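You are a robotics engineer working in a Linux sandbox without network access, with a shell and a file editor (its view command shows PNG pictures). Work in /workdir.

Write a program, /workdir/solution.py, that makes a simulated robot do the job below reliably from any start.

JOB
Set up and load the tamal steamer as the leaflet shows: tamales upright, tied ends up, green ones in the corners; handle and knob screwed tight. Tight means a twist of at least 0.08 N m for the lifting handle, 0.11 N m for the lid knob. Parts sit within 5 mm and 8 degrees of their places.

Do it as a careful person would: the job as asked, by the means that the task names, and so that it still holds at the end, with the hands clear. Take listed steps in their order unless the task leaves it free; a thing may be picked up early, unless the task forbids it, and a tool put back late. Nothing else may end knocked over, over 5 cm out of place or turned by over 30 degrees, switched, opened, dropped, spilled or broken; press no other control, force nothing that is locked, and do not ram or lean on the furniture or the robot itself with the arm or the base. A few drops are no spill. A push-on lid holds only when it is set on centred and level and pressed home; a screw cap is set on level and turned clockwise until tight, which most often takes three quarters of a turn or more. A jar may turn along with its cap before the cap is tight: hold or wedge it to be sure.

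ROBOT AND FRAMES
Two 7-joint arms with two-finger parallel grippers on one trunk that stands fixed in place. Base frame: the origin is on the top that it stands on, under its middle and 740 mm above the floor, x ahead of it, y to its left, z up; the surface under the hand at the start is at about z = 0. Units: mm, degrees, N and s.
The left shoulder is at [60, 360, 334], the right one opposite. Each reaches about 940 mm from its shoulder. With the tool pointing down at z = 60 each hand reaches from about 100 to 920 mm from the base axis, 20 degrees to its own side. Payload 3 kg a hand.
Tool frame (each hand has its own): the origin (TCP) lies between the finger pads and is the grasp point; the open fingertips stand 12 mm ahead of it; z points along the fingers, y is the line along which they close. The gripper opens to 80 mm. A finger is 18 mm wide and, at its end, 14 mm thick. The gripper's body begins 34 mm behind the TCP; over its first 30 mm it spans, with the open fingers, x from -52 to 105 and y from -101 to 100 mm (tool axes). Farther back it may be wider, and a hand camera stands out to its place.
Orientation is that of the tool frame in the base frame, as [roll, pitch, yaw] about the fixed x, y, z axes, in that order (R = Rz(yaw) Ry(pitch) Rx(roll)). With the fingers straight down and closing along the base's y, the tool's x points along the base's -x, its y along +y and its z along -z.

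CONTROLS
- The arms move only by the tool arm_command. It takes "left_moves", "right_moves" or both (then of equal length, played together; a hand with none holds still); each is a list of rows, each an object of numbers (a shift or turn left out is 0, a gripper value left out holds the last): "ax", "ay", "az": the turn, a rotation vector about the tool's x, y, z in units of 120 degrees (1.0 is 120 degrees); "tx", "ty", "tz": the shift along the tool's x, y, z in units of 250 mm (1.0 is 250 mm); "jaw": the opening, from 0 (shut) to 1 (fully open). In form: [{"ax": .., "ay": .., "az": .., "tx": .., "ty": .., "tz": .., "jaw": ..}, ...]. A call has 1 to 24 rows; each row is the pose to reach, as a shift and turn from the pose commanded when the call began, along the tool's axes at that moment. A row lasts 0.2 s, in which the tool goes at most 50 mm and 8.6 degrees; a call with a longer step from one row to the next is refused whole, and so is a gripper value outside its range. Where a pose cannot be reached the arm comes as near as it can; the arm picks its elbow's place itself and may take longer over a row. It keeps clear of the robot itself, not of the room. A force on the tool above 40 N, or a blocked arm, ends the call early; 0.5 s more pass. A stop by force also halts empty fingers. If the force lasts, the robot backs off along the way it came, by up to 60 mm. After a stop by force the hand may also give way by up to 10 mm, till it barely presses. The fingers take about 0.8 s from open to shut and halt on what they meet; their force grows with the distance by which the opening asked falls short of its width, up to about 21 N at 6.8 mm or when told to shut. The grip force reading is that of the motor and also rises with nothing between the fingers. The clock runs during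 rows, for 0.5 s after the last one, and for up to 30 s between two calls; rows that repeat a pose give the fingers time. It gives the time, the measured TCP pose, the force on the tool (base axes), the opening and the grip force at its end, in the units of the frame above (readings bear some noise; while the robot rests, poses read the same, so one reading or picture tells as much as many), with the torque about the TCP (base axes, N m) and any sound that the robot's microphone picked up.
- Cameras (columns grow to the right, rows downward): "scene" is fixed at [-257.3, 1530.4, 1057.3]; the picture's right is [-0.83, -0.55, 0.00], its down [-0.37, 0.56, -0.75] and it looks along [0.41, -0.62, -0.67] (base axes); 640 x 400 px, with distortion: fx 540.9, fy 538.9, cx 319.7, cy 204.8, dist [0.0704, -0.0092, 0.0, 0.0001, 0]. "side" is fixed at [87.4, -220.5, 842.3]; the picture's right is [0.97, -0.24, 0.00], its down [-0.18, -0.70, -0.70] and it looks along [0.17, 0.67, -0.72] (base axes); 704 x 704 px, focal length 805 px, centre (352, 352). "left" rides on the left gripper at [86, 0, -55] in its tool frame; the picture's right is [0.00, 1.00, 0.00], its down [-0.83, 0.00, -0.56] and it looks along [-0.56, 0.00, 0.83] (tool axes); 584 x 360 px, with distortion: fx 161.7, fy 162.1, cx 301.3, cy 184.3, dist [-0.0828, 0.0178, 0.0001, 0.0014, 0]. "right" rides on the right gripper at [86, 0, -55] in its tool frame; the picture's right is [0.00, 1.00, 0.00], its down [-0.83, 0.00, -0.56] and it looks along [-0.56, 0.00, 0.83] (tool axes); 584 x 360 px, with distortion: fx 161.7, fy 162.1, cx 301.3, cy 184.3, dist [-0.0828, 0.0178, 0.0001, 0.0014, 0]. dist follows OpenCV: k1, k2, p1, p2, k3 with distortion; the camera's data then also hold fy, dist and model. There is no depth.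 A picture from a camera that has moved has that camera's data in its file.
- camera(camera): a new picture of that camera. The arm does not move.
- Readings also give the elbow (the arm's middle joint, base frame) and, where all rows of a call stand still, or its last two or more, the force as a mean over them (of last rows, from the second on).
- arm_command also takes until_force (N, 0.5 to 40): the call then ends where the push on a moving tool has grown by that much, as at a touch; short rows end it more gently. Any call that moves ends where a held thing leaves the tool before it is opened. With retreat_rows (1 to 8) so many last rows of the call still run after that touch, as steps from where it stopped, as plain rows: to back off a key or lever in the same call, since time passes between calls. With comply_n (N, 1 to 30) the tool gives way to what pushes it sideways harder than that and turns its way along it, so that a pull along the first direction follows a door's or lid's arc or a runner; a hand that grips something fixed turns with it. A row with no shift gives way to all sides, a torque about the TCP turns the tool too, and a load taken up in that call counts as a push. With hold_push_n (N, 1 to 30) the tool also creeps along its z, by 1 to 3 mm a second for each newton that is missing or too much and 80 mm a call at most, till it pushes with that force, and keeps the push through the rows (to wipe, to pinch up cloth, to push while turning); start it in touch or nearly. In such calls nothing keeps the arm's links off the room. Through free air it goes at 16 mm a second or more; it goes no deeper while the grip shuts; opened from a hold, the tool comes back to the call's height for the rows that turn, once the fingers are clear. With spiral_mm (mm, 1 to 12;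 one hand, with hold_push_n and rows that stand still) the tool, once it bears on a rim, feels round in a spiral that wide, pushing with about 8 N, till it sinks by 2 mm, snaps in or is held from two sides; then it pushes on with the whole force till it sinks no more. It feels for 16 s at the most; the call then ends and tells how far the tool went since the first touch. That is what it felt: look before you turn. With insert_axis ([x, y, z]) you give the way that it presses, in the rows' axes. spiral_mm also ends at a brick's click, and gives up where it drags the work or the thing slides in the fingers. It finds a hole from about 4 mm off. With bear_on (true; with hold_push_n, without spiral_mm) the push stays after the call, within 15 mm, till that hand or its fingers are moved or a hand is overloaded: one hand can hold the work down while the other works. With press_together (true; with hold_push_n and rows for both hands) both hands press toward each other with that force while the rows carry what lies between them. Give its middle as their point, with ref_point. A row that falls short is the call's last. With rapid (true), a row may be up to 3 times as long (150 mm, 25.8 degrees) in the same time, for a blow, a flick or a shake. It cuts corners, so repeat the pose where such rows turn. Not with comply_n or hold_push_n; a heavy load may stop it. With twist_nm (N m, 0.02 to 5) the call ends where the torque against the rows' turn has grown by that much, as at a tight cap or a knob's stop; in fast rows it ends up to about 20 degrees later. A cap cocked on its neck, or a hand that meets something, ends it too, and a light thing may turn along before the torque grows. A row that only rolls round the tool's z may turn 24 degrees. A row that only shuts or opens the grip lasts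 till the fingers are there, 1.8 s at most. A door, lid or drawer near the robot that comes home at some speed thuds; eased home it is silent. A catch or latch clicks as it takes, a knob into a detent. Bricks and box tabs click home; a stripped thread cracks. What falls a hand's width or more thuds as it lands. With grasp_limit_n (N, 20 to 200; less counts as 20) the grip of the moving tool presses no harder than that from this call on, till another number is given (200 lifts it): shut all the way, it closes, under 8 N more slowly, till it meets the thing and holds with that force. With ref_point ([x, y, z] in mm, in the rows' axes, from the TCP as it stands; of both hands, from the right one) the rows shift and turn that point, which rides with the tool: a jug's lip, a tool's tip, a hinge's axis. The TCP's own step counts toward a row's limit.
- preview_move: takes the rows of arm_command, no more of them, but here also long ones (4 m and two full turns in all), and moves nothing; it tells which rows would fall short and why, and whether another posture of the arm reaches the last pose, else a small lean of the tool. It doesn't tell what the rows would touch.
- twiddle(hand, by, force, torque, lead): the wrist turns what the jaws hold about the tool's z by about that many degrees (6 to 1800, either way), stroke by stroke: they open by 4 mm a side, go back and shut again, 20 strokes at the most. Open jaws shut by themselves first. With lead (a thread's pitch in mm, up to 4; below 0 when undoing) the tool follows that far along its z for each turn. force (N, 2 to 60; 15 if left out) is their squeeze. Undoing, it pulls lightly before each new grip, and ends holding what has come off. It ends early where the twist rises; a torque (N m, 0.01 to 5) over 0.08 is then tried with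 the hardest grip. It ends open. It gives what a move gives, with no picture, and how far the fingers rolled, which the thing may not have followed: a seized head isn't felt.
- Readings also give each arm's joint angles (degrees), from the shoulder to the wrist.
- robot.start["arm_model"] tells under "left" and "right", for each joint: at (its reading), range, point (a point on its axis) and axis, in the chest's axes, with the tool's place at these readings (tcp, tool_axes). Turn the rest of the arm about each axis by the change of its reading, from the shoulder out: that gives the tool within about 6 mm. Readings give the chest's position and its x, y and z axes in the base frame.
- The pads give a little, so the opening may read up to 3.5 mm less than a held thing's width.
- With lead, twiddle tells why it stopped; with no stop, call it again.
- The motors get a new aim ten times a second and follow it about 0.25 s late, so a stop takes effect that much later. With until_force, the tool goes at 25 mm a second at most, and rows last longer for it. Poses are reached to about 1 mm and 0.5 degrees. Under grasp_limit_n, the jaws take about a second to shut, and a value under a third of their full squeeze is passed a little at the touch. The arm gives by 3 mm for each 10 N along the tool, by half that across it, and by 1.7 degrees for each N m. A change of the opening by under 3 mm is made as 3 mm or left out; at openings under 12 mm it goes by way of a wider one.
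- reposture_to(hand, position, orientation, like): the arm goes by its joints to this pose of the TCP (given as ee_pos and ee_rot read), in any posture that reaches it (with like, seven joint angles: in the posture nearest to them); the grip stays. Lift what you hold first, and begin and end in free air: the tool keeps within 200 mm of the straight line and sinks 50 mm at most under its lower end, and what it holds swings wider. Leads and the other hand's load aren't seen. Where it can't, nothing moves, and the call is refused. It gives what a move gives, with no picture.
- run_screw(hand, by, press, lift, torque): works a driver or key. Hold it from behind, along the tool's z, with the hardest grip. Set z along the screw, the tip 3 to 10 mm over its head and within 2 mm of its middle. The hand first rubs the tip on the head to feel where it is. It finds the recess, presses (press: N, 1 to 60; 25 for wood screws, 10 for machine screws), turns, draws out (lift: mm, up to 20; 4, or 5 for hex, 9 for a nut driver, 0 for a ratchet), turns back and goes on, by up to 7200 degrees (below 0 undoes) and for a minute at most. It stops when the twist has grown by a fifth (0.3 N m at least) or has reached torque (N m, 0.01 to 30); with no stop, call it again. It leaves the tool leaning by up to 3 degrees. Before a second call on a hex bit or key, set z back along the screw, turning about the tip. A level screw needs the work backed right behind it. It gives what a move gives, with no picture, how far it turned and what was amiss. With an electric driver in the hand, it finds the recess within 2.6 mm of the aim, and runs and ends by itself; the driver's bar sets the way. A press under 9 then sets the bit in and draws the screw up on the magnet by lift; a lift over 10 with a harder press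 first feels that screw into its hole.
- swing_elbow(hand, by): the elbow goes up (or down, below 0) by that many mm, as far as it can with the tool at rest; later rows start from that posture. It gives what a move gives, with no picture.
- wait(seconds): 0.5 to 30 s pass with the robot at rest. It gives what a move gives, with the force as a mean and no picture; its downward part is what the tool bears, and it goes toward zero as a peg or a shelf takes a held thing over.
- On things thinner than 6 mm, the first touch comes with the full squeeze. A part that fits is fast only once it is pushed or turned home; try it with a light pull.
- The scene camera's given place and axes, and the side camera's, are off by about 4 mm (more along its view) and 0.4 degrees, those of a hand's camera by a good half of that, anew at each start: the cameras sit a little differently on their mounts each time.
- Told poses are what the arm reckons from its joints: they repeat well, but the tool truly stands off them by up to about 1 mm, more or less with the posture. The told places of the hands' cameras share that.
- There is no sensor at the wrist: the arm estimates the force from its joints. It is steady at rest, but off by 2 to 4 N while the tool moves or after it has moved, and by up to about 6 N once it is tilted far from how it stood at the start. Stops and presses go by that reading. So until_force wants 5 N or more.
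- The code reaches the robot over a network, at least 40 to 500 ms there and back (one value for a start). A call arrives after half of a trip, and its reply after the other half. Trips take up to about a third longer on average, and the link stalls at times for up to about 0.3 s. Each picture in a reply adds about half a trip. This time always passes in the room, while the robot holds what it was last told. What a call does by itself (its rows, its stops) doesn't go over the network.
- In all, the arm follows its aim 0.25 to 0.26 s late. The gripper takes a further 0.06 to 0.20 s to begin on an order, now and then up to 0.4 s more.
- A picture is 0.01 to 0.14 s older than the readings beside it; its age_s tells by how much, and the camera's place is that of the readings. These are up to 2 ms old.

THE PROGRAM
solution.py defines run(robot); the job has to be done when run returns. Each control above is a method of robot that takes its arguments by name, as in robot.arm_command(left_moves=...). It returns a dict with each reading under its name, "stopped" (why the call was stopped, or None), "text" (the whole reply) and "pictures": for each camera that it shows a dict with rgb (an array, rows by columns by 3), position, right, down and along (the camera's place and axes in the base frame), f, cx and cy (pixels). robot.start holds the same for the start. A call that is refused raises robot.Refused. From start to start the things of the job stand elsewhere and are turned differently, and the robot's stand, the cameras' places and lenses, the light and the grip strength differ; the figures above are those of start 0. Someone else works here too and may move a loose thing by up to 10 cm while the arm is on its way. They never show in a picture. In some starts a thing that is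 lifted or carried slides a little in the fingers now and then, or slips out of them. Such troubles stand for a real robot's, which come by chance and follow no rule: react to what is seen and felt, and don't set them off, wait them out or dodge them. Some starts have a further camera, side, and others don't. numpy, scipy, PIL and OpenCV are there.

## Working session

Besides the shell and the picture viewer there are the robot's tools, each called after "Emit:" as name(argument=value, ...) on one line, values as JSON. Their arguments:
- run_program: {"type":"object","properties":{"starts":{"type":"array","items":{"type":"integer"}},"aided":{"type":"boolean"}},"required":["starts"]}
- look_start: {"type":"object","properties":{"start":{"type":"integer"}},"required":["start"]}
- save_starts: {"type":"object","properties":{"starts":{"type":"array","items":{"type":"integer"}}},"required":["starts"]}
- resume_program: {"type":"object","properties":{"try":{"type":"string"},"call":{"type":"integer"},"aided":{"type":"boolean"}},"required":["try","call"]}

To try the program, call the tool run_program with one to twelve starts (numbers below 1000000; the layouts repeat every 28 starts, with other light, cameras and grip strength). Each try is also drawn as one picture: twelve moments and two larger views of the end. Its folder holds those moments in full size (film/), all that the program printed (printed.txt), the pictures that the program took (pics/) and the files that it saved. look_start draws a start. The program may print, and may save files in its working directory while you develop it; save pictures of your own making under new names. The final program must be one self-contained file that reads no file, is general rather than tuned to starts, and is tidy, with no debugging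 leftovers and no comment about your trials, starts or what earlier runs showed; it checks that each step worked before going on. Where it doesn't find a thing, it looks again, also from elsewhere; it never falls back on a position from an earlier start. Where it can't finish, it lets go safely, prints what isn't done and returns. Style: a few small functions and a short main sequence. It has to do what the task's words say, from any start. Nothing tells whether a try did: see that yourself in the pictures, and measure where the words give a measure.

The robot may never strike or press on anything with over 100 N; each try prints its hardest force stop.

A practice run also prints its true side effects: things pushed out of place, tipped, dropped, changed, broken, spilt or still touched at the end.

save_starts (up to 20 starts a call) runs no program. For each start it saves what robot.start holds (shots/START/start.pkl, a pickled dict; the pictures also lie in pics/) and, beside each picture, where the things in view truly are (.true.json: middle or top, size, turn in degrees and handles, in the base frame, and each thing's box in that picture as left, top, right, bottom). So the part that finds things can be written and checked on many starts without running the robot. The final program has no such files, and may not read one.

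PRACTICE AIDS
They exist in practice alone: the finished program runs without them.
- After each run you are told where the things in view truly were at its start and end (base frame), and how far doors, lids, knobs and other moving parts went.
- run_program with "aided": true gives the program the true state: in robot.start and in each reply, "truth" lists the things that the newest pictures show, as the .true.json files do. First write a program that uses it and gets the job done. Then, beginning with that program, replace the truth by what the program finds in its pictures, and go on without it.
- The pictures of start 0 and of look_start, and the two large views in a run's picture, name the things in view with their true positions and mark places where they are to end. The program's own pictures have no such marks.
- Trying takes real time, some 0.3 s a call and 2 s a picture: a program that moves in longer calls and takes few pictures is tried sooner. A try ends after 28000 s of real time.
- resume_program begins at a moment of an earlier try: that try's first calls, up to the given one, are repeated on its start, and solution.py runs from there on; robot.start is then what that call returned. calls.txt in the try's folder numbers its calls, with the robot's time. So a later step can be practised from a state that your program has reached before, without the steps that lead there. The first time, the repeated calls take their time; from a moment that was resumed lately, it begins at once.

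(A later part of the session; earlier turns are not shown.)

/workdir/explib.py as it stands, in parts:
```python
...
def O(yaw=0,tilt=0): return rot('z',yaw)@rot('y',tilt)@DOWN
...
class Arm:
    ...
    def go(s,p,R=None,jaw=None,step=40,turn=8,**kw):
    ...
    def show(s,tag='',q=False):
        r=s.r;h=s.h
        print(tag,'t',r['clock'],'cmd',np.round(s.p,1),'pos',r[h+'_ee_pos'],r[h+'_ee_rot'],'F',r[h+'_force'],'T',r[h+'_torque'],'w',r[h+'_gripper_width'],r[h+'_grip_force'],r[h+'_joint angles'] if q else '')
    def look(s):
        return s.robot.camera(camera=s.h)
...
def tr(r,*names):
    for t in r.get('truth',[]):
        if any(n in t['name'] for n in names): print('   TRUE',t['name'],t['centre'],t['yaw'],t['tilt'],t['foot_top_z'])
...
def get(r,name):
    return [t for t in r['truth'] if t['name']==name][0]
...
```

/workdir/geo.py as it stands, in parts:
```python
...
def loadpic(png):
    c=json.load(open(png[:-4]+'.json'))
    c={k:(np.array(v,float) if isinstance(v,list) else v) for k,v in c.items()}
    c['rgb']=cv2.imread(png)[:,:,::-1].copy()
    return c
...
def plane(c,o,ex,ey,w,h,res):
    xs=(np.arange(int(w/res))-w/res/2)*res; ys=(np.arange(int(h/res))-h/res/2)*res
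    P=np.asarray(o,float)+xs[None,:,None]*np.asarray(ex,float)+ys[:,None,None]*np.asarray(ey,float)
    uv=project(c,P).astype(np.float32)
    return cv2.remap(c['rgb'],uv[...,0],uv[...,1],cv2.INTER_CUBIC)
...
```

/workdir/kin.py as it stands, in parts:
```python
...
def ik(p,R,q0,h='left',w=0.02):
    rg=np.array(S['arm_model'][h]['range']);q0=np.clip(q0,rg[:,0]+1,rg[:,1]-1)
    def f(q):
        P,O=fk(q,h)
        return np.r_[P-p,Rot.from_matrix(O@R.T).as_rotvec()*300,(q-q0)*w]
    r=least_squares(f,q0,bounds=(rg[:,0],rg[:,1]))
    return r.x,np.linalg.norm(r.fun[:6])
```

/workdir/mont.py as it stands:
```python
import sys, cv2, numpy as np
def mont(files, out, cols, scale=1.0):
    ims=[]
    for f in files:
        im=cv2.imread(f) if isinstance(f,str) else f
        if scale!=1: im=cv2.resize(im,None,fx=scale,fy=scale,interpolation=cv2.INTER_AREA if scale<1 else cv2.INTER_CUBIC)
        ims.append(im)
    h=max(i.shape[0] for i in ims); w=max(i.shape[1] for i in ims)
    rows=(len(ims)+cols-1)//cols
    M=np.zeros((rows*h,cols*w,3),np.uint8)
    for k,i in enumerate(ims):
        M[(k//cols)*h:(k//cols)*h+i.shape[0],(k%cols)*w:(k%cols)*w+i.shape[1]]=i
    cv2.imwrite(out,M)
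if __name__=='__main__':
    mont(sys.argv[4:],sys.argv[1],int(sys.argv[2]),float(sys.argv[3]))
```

```bash
cd /workdir; cat $(ls -d runs/* | tail -1)/printed.txt | grep -v TRUE | head -44| cut -c1-150
```

```text
pre t 130.6 cmd [304. 700.  90.] pos [304.8, 700.3, 90.7] [179.9, 0.1, 179.9] F [-0.1, -1.4, 0.6] T [0.2, -0.26, 0.24] w 19.8 0.0 
dn t 132.8 cmd [304. 700.  66.] pos [305.2, 701.1, 67.2] [179.9, 0.1, 179.9] F [0.0, -0.6, 2.1] T [0.06, -0.23, 0.23] w 19.8 0.0 
grip t 133.8 cmd [304. 700.  66.] pos [305.2, 701.0, 67.2] [179.9, 0.1, 179.4] F [0.3, -1.7, 1.7] T [0.15, -0.2, 0.19] w 2.2 28.3 
up t 135.4 cmd [304. 700. 190.] pos [304.9, 700.0, 191.1] [179.9, 0.0, 179.4] F [0.4, 0.3, -1.5] T [0.01, -0.04, -0.07] w 2.2 28.1 
held [345.0, 576.0, 114.0] 0 [87.0, 141.0] [343.8 540.3 147.9]
off 0 0 0 -> z 85.4 u 0.9 v 0.2 [-0.6, -0.2, 0.2] [345.0, 576.0, 51.0] 88.0 0 [24.0, 78.0] [369. 575.] -92.0
off 0 1.2 0 -> z 85.2 u 0.5 v 0.7 [-0.8, 0.1, 2.4] [345.0, 576.0, 51.0] 88.0 0 [24.0, 78.0] [369. 575.] -92.0
off 0 -1.2 0 -> z 85.3 u 0.9 v -0.6 [-1.9, -0.5, 1.6] [346.0, 576.0, 51.0] 88.0 0 [24.0, 78.0] [369. 575.] -92.0
off 1.2 0 0 -> z 85.6 u 1.4 v 0.1 [0.3, -0.1, 2.1] [345.0, 577.0, 51.0] 88.0 0 [24.0, 79.0] [369. 575.] -92.0
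off -1.2 0 0 -> z 85.6 u -0.8 v 0.7 [0.2, 0.3, 0.2] [345.0, 574.0, 51.0] 88.0 0 [24.0, 79.0] [369. 575.] -92.0
off 0 0 0.01 -> z 85.6 u -0.0 v -0.4 [-1.1, -1.4, 0.4] [346.0, 575.0, 51.0] 88.0 0 [24.0, 79.0] [369. 575.] -92.0
pre t 200.3 cmd [304. 734.  90.] pos [305.7, 734.7, 91.2] [179.8, -0.4, 179.5] F [0.3, 1.0, 1.5] T [-0.06, -0.02, 0.08] w 20.2 0.1 
dn t 202.5 cmd [304. 734.  66.] pos [305.7, 734.9, 67.5] [179.8, -0.3, 179.6] F [-0.5, 1.3, 1.9] T [-0.2, -0.16, 0.14] w 20.2 0.0 
grip t 203.5 cmd [304. 734.  66.] pos [305.6, 734.8, 67.6] [179.8, -0.3, 179.6] F [-0.6, 1.0, 2.0] T [-0.2, -0.17, 0.17] w 2.2 28.0 
up t 204.9 cmd [304. 734. 190.] pos [305.1, 733.9, 191.3] [179.8, -0.4, 179.6] F [-1.0, -0.2, -1.8] T [0.02, -0.37, 0.15] w 2.2 28.5 
held [393.0, 573.0, 114.0] 1 [87.0, 142.0] [391.3 537.3 148.3]
off 0 0 0 -> z 85.8 u -0.0 v 0.3 [0.9, 1.2, 1.9] [392.0, 574.0, 51.0] 87.0 0 [24.0, 79.0] [369. 575.] -92.0
pre t 221.4 cmd [304. 768.  90.] pos [305.7, 768.4, 91.0] [180.0, -0.2, 179.6] F [0.1, 0.5, 1.6] T [-0.19, -0.2, 0.13] w 20.2 0.0 
dn t 223.7 cmd [304. 768.  66.] pos [305.1, 768.8, 67.3] [180.0, -0.2, 179.6] F [-0.3, 0.6, 1.4] T [-0.1, -0.1, 0.11] w 20.2 0.0 
grip t 224.9 cmd [304. 768.  66.] pos [305.0, 768.7, 67.3] [180.0, -0.2, 179.6] F [-0.2, 0.5, 1.6] T [-0.09, -0.08, 0.11] w 2.2 28.0 
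up t 226.3 cmd [304. 768. 190.] pos [305.3, 768.2, 191.9] [179.8, -0.2, 179.6] F [0.5, -1.0, -0.9] T [0.25, 0.01, 0.02] w 2.2 28.0 
held [370.0, 599.0, 114.0] 0 [87.0, 141.0] [334.6 599.9 148.6]
off 0 0 0 -> z 85.8 u 0.5 v -0.0 [-0.1, 0.4, 0.0] [345.0, 576.0, 51.0] 88.0 0 [24.0, 78.0] [369. 575.] -92.0
off 0 1 0 -> z 85.5 u 0.0 v 1.1 [-0.7, -1.5, 0.7] [345.0, 577.0, 51.0] 88.0 0 [24.0, 78.0] [369. 575.] -92.0
off 0 -1 0 -> z 85.4 u 0.1 v -0.8 [1.0, -0.7, 0.2] [345.0, 576.0, 51.0] 88.0 0 [24.0, 78.0] [369. 575.] -92.0
off 1 0 0 -> z 85.8 u 1.1 v 0.3 [0.9, 0.1, 0.2] [345.0, 576.0, 51.0] 88.0 0 [24.0, 78.0] [369. 575.] -92.0
off -1 0 0 -> z 85.7 u -0.7 v 0.4 [3.1, 0.1, 1.6] [345.0, 576.0, 51.0] 88.0 0 [24.0, 78.0] [369. 575.] -92.0
off 0 0 0.01 -> z 85.6 u -0.1 v 0.3 [-0.4, -1.9, 1.2] [345.0, 577.0, 51.0] 88.0 0 [24.0, 78.0] [369. 575.] -92.0
pre t 288.4 cmd [304. 802.  90.] pos [305.8, 802.1, 91.6] [179.8, -0.1, 179.5] F [0.1, 0.2, 0.1] T [0.12, -0.26, 0.01] w 20.2 0.0 
dn t 290.8 cmd [304. 802.  66.] pos [305.7, 802.9, 67.2] [179.8, -0.1, 179.5] F [-0.1, 1.1, 0.5] T [0.06, -0.18, 0.33] w 20.2 0.0 
grip t 291.8 cmd [304. 802.  66.] pos [305.8, 802.8, 67.2] [179.8, -0.1, 179.5] F [0.0, 0.8, 0.7] T [0.05, -0.17, 0.35] w 2.2 27.8 
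up t 293.4 cmd [304. 802. 190.] pos [305.5, 802.0, 191.4] [179.8, -0.1, 179.5] F [-0.7, -1.2, -1.9] T [0.12, -0.15, 0.25] w 2.2 28.3 
held [367.0, 552.0, 114.0] 0 [87.0, 141.0] [332.6 552.6 148.2]
off 0 0 0 -> z 85.5 u -0.4 v 0.0 [0.2, 0.8, 0.5] [345.0, 576.0, 51.0] 88.0 0 [24.0, 78.0] [369. 575.] -92.0
```

```bash
cd /workdir; cat > s4.py <<'EOF'
from geo import *
from mont import mont
ims=[]
def grid(im,s,cx,cy):
    for k in range(-200,201,10):
        x=int(cx+k*s);y=int(cy+k*s)
        if k%50==0:
            cv2.line(im,(x,0),(x,im.shape[0]),(255,255,0),1);cv2.line(im,(0,y),(im.shape[1],y),(255,255,0),1)
        cv2.line(im,(x,0),(x,6),(255,0,0),1);cv2.line(im,(0,y),(6,y),(255,0,0),1)
    return im
for f,p in(('126',(380,360,330)),('082',(410,380,330))):
    c=loadpic(f'runs/005_start9/pics/{f}_right.png')
    im=plane(c,np.array(p)+[-20,0,80],[-1,0,0],[0,0,-1],260,240,0.45)
    ims.append(grid(im,1/.45,(130-20)/.45,200/.45)[:,:,::-1].copy())
c=loadpic('runs/003_start0/pics/044_left.png')
im=plane(c,[340,262,28.5],[1,0,0],[0,-1,0],260,240,0.45);im=(255*(im/255)**.6).astype(np.uint8)
ims.append(grid(im,1/.45,130/.45,120/.45)[:,:,::-1].copy())
mont(ims,'v/a.png',3)
EOF
python3 s4.py; tail -4 runs/010_start9/calls.txt
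```

```text
189 304.6 s arm_command
190 304.7 s camera
191 306.0 s arm_command
192 306.1 s camera
```

View /workdir/v/a.png

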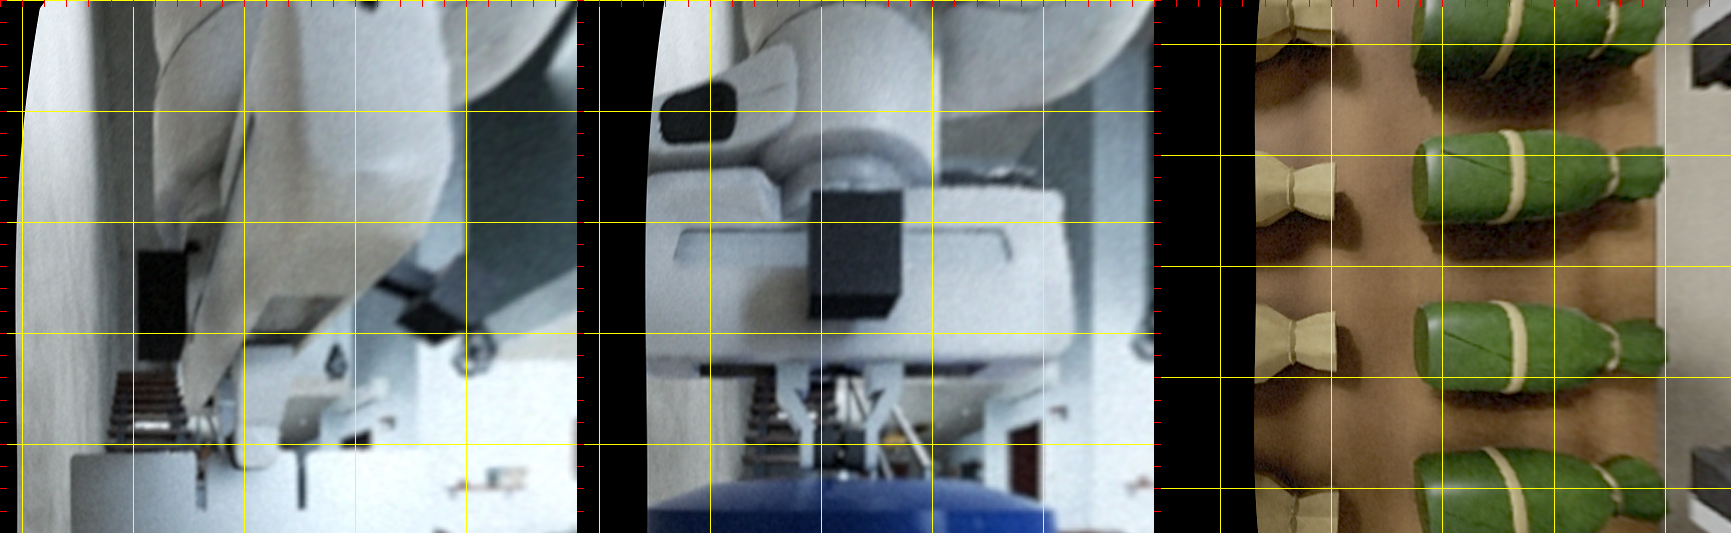

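```bash
cd /workdir && ls && cat explib.py && cat geo.py && cat kin.py && cat mont.py
```

```text
explib.py
geo.py
kin.py
lf.py
mont.py
pics
runs
s1.py
s2.py
s3.py
s4.py
shots
solution.py
start0
v
import numpy as np
from scipy.spatial.transform import Rotation as Rot
DOWN=np.diag([-1.,1,-1])
def pose(r,h='left'):
    return np.array(r[h+'_ee_pos'],float),Rot.from_euler('xyz',r[h+'_ee_rot'],degrees=True).as_matrix()
def rot(ax,a): return Rot.from_euler(ax,a,degrees=True).as_matrix()
def O(yaw=0,tilt=0): return rot('z',yaw)@rot('y',tilt)@DOWN
def ang(A,B): return np.degrees(Rot.from_matrix(A.T@B).magnitude())
class Arm:
    def __init__(s,robot,h='left'):
        s.robot=robot;s.h=h;s.r=robot.start;s.p,s.R=pose(s.r,h)
    def rows(s,pts,jaw=None):
        out=[]
        for p,R in pts:
            t=s.R.T@(p-s.p)/250; a=np.degrees(Rot.from_matrix(s.R.T@R).as_rotvec())/120
            row=dict(tx=t[0],ty=t[1],tz=t[2],ax=a[0],ay=a[1],az=a[2])
            row={k:float(v) for k,v in row.items()}
            if jaw is not None: row['jaw']=jaw/80
            out.append(row)
        return out
    def go(s,p,R=None,jaw=None,step=40,turn=8,**kw):
        p=np.array(p,float);R=s.R if R is None else R
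        rv=Rot.from_matrix(s.R.T@R).as_rotvec()
        n=max(1,int(np.ceil(max(np.linalg.norm(p-s.p)/step,np.degrees(np.linalg.norm(rv))/turn))))
        pts=[(s.p+(p-s.p)*k/n,s.R@Rot.from_rotvec(rv*k/n).as_matrix()) for k in range(1,n+1)]
        while pts:
            ch,pts=pts[:20],pts[20:]
            s.r=s.robot.arm_command(**{s.h+'_moves':s.rows(ch,jaw)},**kw)
            s.p,s.R=ch[-1]
            mp,mR=pose(s.r,s.h)
            if s.r['stopped']:
                print('STOP',s.r['stopped'][:90]);s.p,s.R=mp,mR;break
            if np.linalg.norm(mp-s.p)>6 or ang(mR,s.R)>3:
                print(s.r['text']);raise RuntimeError('short')
        return s.r
    def sync(s,r): s.r=r;s.p,s.R=pose(r,s.h)
    def show(s,tag='',q=False):
        r=s.r;h=s.h
        print(tag,'t',r['clock'],'cmd',np.round(s.p,1),'pos',r[h+'_ee_pos'],r[h+'_ee_rot'],'F',r[h+'_force'],'T',r[h+'_torque'],'w',r[h+'_gripper_width'],r[h+'_grip_force'],r[h+'_joint angles'] if q else '')
    def look(s):
        return s.robot.camera(camera=s.h)
def T(r,name,k=0):
    return np.array([t for t in r['truth'] if t['name']==name][k]['centre'])
def tr(r,*names):
    for t in r.get('truth',[]):
        if any(n in t['name'] for n in names): print('   TRUE',t['name'],t['centre'],t['yaw'],t['tilt'],t['foot_top_z'])
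def extra(r):
    ls=[l for l in r['text'].split('\n') if not l.startswith(('left_','right_','chest','clock'))]
    print('   TEXT',ls,[k for k in r if k not in('stopped','text','clock','pictures','truth') and not k.startswith(('left_','right_','chest'))])
def camrel(r,h='left'):
    p,R=pose(r,h);c=r['pictures'][h];return np.round(R.T@(c['position']-p),2),np.round(R.T@c['along'],4)
def get(r,name):
    return [t for t in r['truth'] if t['name']==name][0]
def rack_in(a):
    rack=T(a.robot.start,'steaming rack')
    a.go([rack[0],rack[1],120],DOWN,jaw=40)
    r=a.look();rack=T(r,'steaming rack');pot=T(a.robot.start,'tamal steamer pot')
    a.go([rack[0],rack[1],100]);a.go([rack[0],rack[1],55]);a.go(a.p,jaw=0);a.show('grip')
    a.go([rack[0],rack[1],200]);a.go([pot[0],pot[1],200]);a.go([pot[0],pot[1],90]);a.go([pot[0],pot[1],66],step=4,until_force=6);a.show('down')
    a.go(a.p,jaw=20);extra(a.r);a.go([pot[0],pot[1],170],jaw=50);r=a.look();tr(r,'rack','pot')
    return T(r,'steaming rack')
def handle_over(a,rk):
    a.go([195,780,140]);h=T(a.look(),'lifting handle');a.go([h[0],h[1],68]);a.go(a.p,jaw=0);a.show('grip')
    a.go([195,780,200]);a.go([rk[0],rk[1],200],O(140));a.go([rk[0],rk[1],128]);h=T(a.look(),'lifting handle');print(h,rk)
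    a.go(a.p+[rk[0]-h[0],rk[1]-h[1],0])
def notes(r): return [l for l in r['text'].split('\n') if not l.startswith(('left','right','chest','clock'))]
def settle(a,p,R,n=3):
    for k in range(n):
        mp,mR=pose(a.r,a.h)
        e=np.array(p)-mp
        if np.linalg.norm(e)<0.25 and ang(mR,R)<0.15: break
        a.go(a.p+e,R@mR.T@a.R)
def screw(a,xy,z,width,press=10,y0=140):
    robot=a.robot;tot=0
    for stroke in range(7):
        r=robot.arm_command(left_moves=[dict(az=15*(i+1)/120) for i in range(18)],hold_push_n=press,twist_nm=0.15);a.sync(r)
        a.show('stroke');print(notes(r))
        if r['stopped']:
            o=[]
            for k in range(6):
                r=robot.arm_command(left_moves=[dict(az=2/120),dict(az=4/120)],hold_push_n=press);o.append((r['left_torque'][2],r['left_force'][2]))
            print('nudges',o)
            if np.mean([x[0] for x in o])>0.25: break
        r=robot.arm_command(left_moves=[dict(tz=-3/250)]);r=robot.arm_command(left_moves=[dict(jaw=(width+10)/80)]);a.sync(r)
        a.go([xy[0],xy[1],z],O(5));a.go(a.p,O(y0));a.go(a.p,jaw=0)
    r=robot.arm_command(left_moves=[dict(tz=-3/250)]);r=robot.arm_command(left_moves=[dict(jaw=(width+10)/80)]);a.sync(r)
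    a.go([xy[0],xy[1],z+60],O(0))
import numpy as np, cv2, json, pickle
from scipy.spatial.transform import Rotation as Rot
def loadpic(png):
    c=json.load(open(png[:-4]+'.json'))
    c={k:(np.array(v,float) if isinstance(v,list) else v) for k,v in c.items()}
    c['rgb']=cv2.imread(png)[:,:,::-1].copy()
    return c
def KD(c):
    return np.array([[c['f'],0,c['cx']],[0,c.get('fy',c['f']),c['cy']],[0,0,1.]]), np.array(c.get('dist',np.zeros(5)),float)
def axes(c):
    return np.array([c['right'],c['down'],c['along']],float)
def project(c,P):
    P=np.asarray(P,float); q=(P-c['position'])@axes(c).T
    x,y=q[...,0]/q[...,2],q[...,1]/q[...,2]
    k1,k2,p1,p2,k3=c.get('dist',np.zeros(5)); r2=x*x+y*y
    g=1+k1*r2+k2*r2*r2+k3*r2**3
    xd=x*g+2*p1*x*y+p2*(r2+2*x*x); yd=y*g+p1*(r2+2*y*y)+2*p2*x*y
    return np.stack([c['f']*xd+c['cx'],c.get('fy',c['f'])*yd+c['cy']],-1)
def ray(c,uv):
    K,D=KD(c); uv=np.asarray(uv,float)
    n=cv2.undistortPointsIter(uv.reshape(-1,1,2),K,D,None,None,(3,50,1e-9)).reshape(-1,2)
    d=np.c_[n,np.ones(len(n))]@axes(c)
    return (d/np.linalg.norm(d,axis=1,keepdims=True)).reshape(uv.shape[:-1]+(3,))
def onz(c,uv,z):
    d=ray(c,uv); t=(z-c['position'][2])/d[...,2]
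    return c['position']+d*t[...,None] if d.ndim>1 else c['position']+d*t
def tri(obs):
    A=np.zeros((3,3));b=np.zeros(3)
    for c,uv in obs:
        d=ray(c,uv);M=np.eye(3)-np.outer(d,d);A+=M;b+=M@c['position']
    return np.linalg.solve(A,b)
def plane(c,o,ex,ey,w,h,res):
    xs=(np.arange(int(w/res))-w/res/2)*res; ys=(np.arange(int(h/res))-h/res/2)*res
    P=np.asarray(o,float)+xs[None,:,None]*np.asarray(ex,float)+ys[:,None,None]*np.asarray(ey,float)
    uv=project(c,P).astype(np.float32)
    return cv2.remap(c['rgb'],uv[...,0],uv[...,1],cv2.INTER_CUBIC)
def save(f,rgb): cv2.imwrite(f,np.ascontiguousarray(rgb[:,:,::-1]))
import numpy as np,pickle
from scipy.spatial.transform import Rotation as Rot
from scipy.optimize import least_squares
S=pickle.load(open('/workdir/shots/0/start.pkl','rb'))
def fk(q,h='left',all=False):
    m=S['arm_model'][h];R=np.eye(3);t=np.zeros(3);pts=[];axs=[]
    for k in range(7):
        p=np.array(m['point'][k]);a=np.array(m['axis'][k])
        pts.append(R@p+t+[0,0,334]);axs.append(R@a)
        Q=Rot.from_rotvec(a/np.linalg.norm(a)*np.radians(q[k]-m['at'][k])).as_matrix()
        t=t+R@(p-Q@p);R=R@Q
    P=R@np.array(m['tcp'])+t+[0,0,334];O=R@np.array(m['tool_axes']).T
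    return (P,O,np.array(pts),np.array(axs)) if all else (P,O)
def ik(p,R,q0,h='left',w=0.02):
    rg=np.array(S['arm_model'][h]['range']);q0=np.clip(q0,rg[:,0]+1,rg[:,1]-1)
    def f(q):
        P,O=fk(q,h)
        return np.r_[P-p,Rot.from_matrix(O@R.T).as_rotvec()*300,(q-q0)*w]
    r=least_squares(f,q0,bounds=(rg[:,0],rg[:,1]))
    return r.x,np.linalg.norm(r.fun[:6])
import sys, cv2, numpy as np
def mont(files, out, cols, scale=1.0):
    ims=[]
    for f in files:
        im=cv2.imread(f) if isinstance(f,str) else f
        if scale!=1: im=cv2.resize(im,None,fx=scale,fy=scale,interpolation=cv2.INTER_AREA if scale<1 else cv2.INTER_CUBIC)
        ims.append(im)
    h=max(i.shape[0] for i in ims); w=max(i.shape[1] for i in ims)
    rows=(len(ims)+cols-1)//cols
    M=np.zeros((rows*h,cols*w,3),np.uint8)
    for k,i in enumerate(ims):
        M[(k//cols)*h:(k//cols)*h+i.shape[0],(k%cols)*w:(k%cols)*w+i.shape[1]]=i
    cv2.imwrite(out,M)
if __name__=='__main__':
    mont(sys.argv[4:],sys.argv[1],int(sys.argv[2]),float(sys.argv[3]))
```

View /workdir/start0/pics/000_side.png

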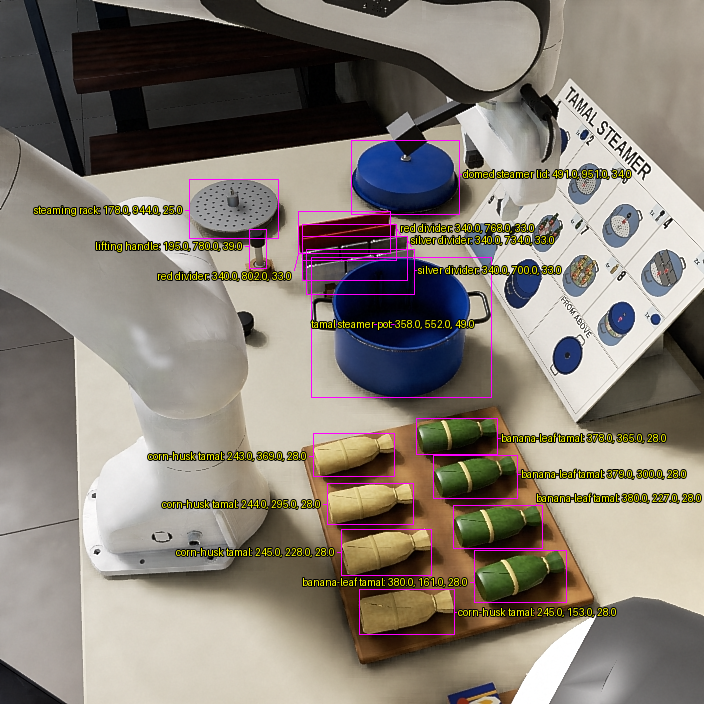

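View /workdir/start0/pics/000_scene.png

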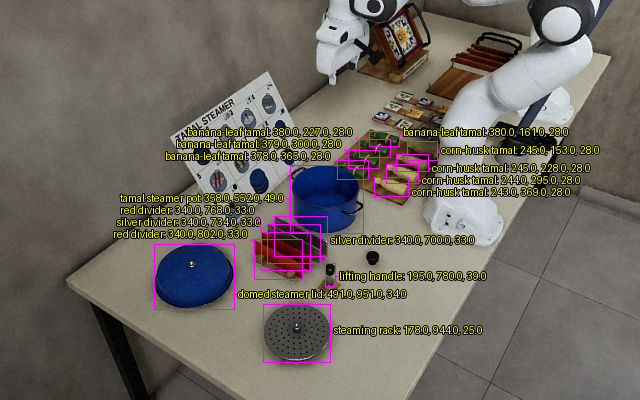

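```bash
cd /workdir && python3 - <<'E'
import json,glob
seen={}
for s in range(28):
    L={}
    for f in glob.glob(f'shots/{s}/pics/*.true.json'):
        d=json.load(open(f))
        d=d if isinstance(d,list) else d.get('things',d)
        for t in d:
            L[(t['name'],tuple(t['centre']))]=t
    g=sorted([(t['centre'][1],t['centre'][0],round(t['yaw']+90)) for t in L.values() if 'banana' in t['name']])
    c=sorted([(t['centre'][1],t['centre'][0],round(t['yaw']+90)) for t in L.values() if 'corn' in t['name']])
    p=[(t['centre'][:2],t['yaw']) for t in L.values() if 'pot' in t['name']]
    f=lambda a:' '.join('(%d,%d,%d)'%(x,y,w) for y,x,w in a)
    print(s,p,'G',f(g),'C',f(c))
E
python3 - <<'E'
import pickle
S=pickle.load(open('/workdir/shots/0/start.pkl','rb'))
for h in ('left','right'):
    print(S['arm_model'][h])
E
```

```text
0 [([358.0, 552.0], -101.0)] G (380,161,4) (380,227,-1) (379,300,2) (378,365,-3) C (245,153,-4) (245,228,1) (244,295,-2) (243,369,3)
1 [([337.0, 556.0], -89.0)] G (377,157,-3) (385,222,-8) (394,294,-5) (402,359,-10) C (242,166,-11) (251,240,-6) (259,307,-9) (268,381,-4)
2 [([303.0, 570.0], -94.0)] G (378,199,7) (375,265,2) (372,337,5) (368,403,0) C (244,185,-1) (240,260,4) (237,327,1) (233,401,6)
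3 [([356.0, 555.0], -88.0)] G (403,165,2) (405,231,-3) (407,304,0) (409,369,-5) C (268,163,-6) (270,237,-1) (272,304,-4) (274,378,1)
4 [([298.0, 534.0], -88.0)] G (362,139,-7) (375,203,-12) (389,274,-9) (401,339,-14) C (228,158,-15) (243,230,-10) (255,297,-13) (270,370,-8)
5 [([340.0, 562.0], -87.0)] G (341,150,-11) (358,214,-16) (377,284,-13) (393,348,-18) C (209,178,-19) (228,250,-14) (245,315,-17) (264,387,-12)
6 [([354.0, 587.0], -90.0)] G (334,146,-18) (359,207,-23) (386,274,-20) (411,335,-25) C (206,191,-26) (234,259,-21) (260,322,-24) (288,391,-19)
7 [([299.0, 551.0], -89.0)] G (361,174,6) (358,239,1) (356,312,4) (353,377,-1) C (226,162,-2) (223,236,3) (221,303,0) (218,377,5)
8 [([369.0, 535.0], -85.0)] G (419,156,14) (408,220,9) (395,292,12) (384,357,7) C (287,126,6) (275,199,11) (263,265,8) (250,338,13)
9 [([369.0, 575.0], -92.0)] G (327,171,-6) (338,236,-11) (350,307,-8) (361,372,-13) C (193,187,-14) (205,260,-9) (216,326,-12) (229,400,-7)
10 [([310.0, 559.0], -92.0)] G (405,180,21) (387,243,16) (366,312,19) (347,375,14) C (278,134,13) (257,206,18) (237,270,15) (216,341,20)
11 [([351.0, 567.0], -87.0)] G (416,144,7) (412,209,2) (408,282,5) (404,348,0) C (281,129,-1) (277,204,4) (273,271,1) (269,345,6)
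12 [([363.0, 572.0], -90.0)] G (365,152,-12) (384,215,-17) (404,284,-14) (422,348,-19) C (234,182,-20) (254,254,-15) (273,319,-18) (293,390,-13)
13 [([299.0, 569.0], -91.0)] G (336,163,-5) (346,228,-10) (357,300,-7) (367,365,-12) C (201,177,-13) (213,251,-8) (223,317,-11) (235,391,-6)
14 [([307.0, 540.0], -89.0)] G (396,155,4) (395,221,-1) (395,293,2) (394,359,-3) C (261,147,-4) (260,221,1) (260,289,-2) (259,363,3)
15 [([352.0, 545.0], -96.0)] G (326,151,-4) (335,216,-9) (345,288,-6) (354,353,-11) C (191,162,-12) (201,236,-7) (211,303,-10) (221,376,-5)
16 [([341.0, 548.0], -85.0)] G (397,169,16) (384,233,11) (368,304,14) (355,368,9) C (267,133,8) (251,206,13) (237,272,10) (222,345,15)
17 [([338.0, 531.0], -94.0)] G (389,139,-1) (394,205,-6) (400,277,-3) (406,342,-8) C (254,144,-9) (260,218,-4) (266,285,-7) (272,359,-2)
18 [([306.0, 556.0], -82.0)] G (371,164,0) (375,230,-5) (380,302,-2) (385,368,-7) C (235,167,-8) (241,241,-3) (246,308,-6) (251,382,-1)
19 [([298.0, 583.0], -85.0)] G (387,177,0) (391,243,-5) (396,315,-2) (400,381,-7) C (252,179,-8) (257,253,-3) (261,320,-6) (265,395,-1)
20 [([306.0, 554.0], -80.0)] G (387,149,7) (383,215,2) (379,287,5) (376,353,0) C (253,135,-1) (249,209,4) (245,277,1) (241,351,6)
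21 [([291.0, 535.0], -89.0)] G (419,162,9) (414,227,4) (407,300,7) (402,365,2) C (285,144,1) (279,218,6) (273,285,3) (267,359,8)
22 [([286.0, 547.0], -91.0)] G (373,182,5) (372,248,0) (371,320,3) (370,386,-2) C (238,173,-3) (237,248,2) (236,315,-1) (235,389,4)
23 [([311.0, 566.0], -92.0)] G (367,160,-11) (384,223,-16) (403,293,-13) (421,357,-18) C (235,189,-19) (255,260,-14) (272,325,-17) (292,397,-12)
24 [([318.0, 560.0], -93.0)] G (355,142,-8) (369,206,-13) (384,277,-10) (398,341,-15) C (221,164,-16) (237,237,-11) (252,303,-14) (268,375,-9)
25 [([299.0, 566.0], -94.0)] G (326,143,-6) (337,208,-11) (350,280,-8) (360,344,-13) C (192,159,-14) (205,232,-9) (216,299,-12) (228,372,-7)
26 [([304.0, 563.0], -95.0)] G (395,165,8) (391,231,3) (386,303,6) (381,369,1) C (261,149,0) (256,223,5) (251,290,2) (246,364,7)
27 [([335.0, 550.0], -91.0)] G (338,174,0) (343,239,-5) (348,312,-2) (353,377,-7) C (202,177,-8) (208,251,-3) (213,318,-6) (219,392,-1)
{'at': [-7.69, -38.96, -1.3, 148.34, -0.85, 70.64, -8.41], 'range': [[-164.0, 164.0], [-99.0, 99.0], [-164.0, 164.0], [6.0, 174.0], [-164.0, 164.0], [-33.0, 179.0], [-209.0, 119.0]], 'point': [[60.0, 360.0, 0.0], [60.0, 360.0, 0.0], [-136.9, 333.4, 245.8], [-73.6, 343.8, 297.6], [311.6, 402.1, 248.0], [311.6, 402.1, 248.0], [398.6, 414.9, 141.0]], 'axis': [[0.0, 0.0, -1.0], [-0.1338, 0.991, 0.0], [0.6231, 0.0841, -0.7776], [-0.1513, 0.9884, -0.0143], [-0.9332, -0.138, 0.3318], [-0.1464, 0.9892, -0.0002], [0.0004, 0.0003, 1.0]], 'slides': [False, False, False, False, False, False, False], 'tcp': [398.6, 414.9, 41.0], 'tool_axes': [[-1.0, -0.0002, 0.0004], [-0.0002, 1.0, -0.0003], [-0.0004, -0.0003, -1.0]]}
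{'at': [36.88, 29.93, 3.14, 82.37, -1.65, 67.75, 40.25], 'range': [[-164.0, 164.0], [-99.0, 99.0], [-164.0, 164.0], [6.0, 174.0], [-164.0, 164.0], [-33.0, 179.0], [-209.0, 119.0]], 'point': [[60.0, -360.0, 0.0], [60.0, -360.0, 0.0], [186.1, -265.4, 273.9], [240.5, -218.9, 232.8], [537.2, 29.0, 163.6], [537.2, 29.0, 163.6], [604.3, 85.9, 56.6]], 'axis': [[0.0, 0.0, 1.0], [-0.6002, 0.7999, 0.0], [0.3992, 0.2995, 0.8666], [-0.6372, 0.7702, 0.0273], [0.7064, 0.5979, -0.3788], [-0.6458, 0.7635, 0.0007], [-0.0006, 0.0005, -1.0]], 'slides': [False, False, False, False, False, False, False], 'tcp': [604.3, 85.9, -43.4], 'tool_axes': [[-1.0, 0.0004, 0.0006], [0.0004, 1.0, 0.0005], [-0.0006, 0.0005, -1.0]]}
```

```bash
cd /workdir && cat explib.py > solution.py && cat >> solution.py <<'E'
def tams(r,n): return sorted([t for t in r['truth'] if n in t['name']],key=lambda t:t['centre'][1])
def run(robot):
    a=Arm(robot);b=Arm(robot,'right')
    a.go([419,575,260]);
    b.go([400,170,220],O(0));b.show('over',True)
    r=b.look();t=tams(r,'banana')[0];print(t)
    w=t['yaw']+90;u=np.array([np.cos(np.radians(w)),np.sin(np.radians(w)),0]);c=np.array(t['centre'],float)
    g=c+u*(40-49);g[2]=30
    R=O(w,-20)
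    b.go(g-R[:,2]*70,R,jaw=52);b.look();b.go(g,step=20);b.show('at',True);r=b.look();tr(r,'banana')
    for j in (40,37,35,33,30):
        b.go(b.p,jaw=j);b.show('jaw%d'%j)
    b.go(b.p+[0,0,100]);b.show('lift');r=b.look();tr(r,'banana')
    b.go([470,170,220],O(15,-110));b.show('up',True);r=b.look();tr(r,'banana')
    a.go([470,400,380],O(0));a.go([470,170,350],O(15));a.show('left',True);r=a.look();tr(r,'banana')
    robot.camera(camera='side');robot.camera(camera='scene');b.look()
E
python3 - <<'E'
import sys;sys.path.insert(0,'/workdir')
from kin import *
from explib import O
q0=S['arm_model']['right']['at']
for p,R in (([400,170,220],O(0)),([320,171,30],O(-6,-20)),([470,170,220],O(15,-110)),([470,170,220],O(40,-110)),([470,170,220],O(60,-110)),([470,170,220],O(0,-110))):
    q,e=ik(np.array(p),R,q0,'right');print(np.round(q),round(e,1));q0=q
E
```

```text
[ 49.  21.   9. 107.  -4.  52.  60.] 0.0
[ 81.  37. -15. 119. -28.  22. 100.] 0.0
[134.  99. -86. 120. -22.   9. 119.] 96.6
[124.  99. -71. 115.  60. -33.  49.] 87.2
[124.  99. -74. 116.  47. -33.  64.] 164.4
[118.  99. -72.  92. 130. -33. -31.] 67.5
```

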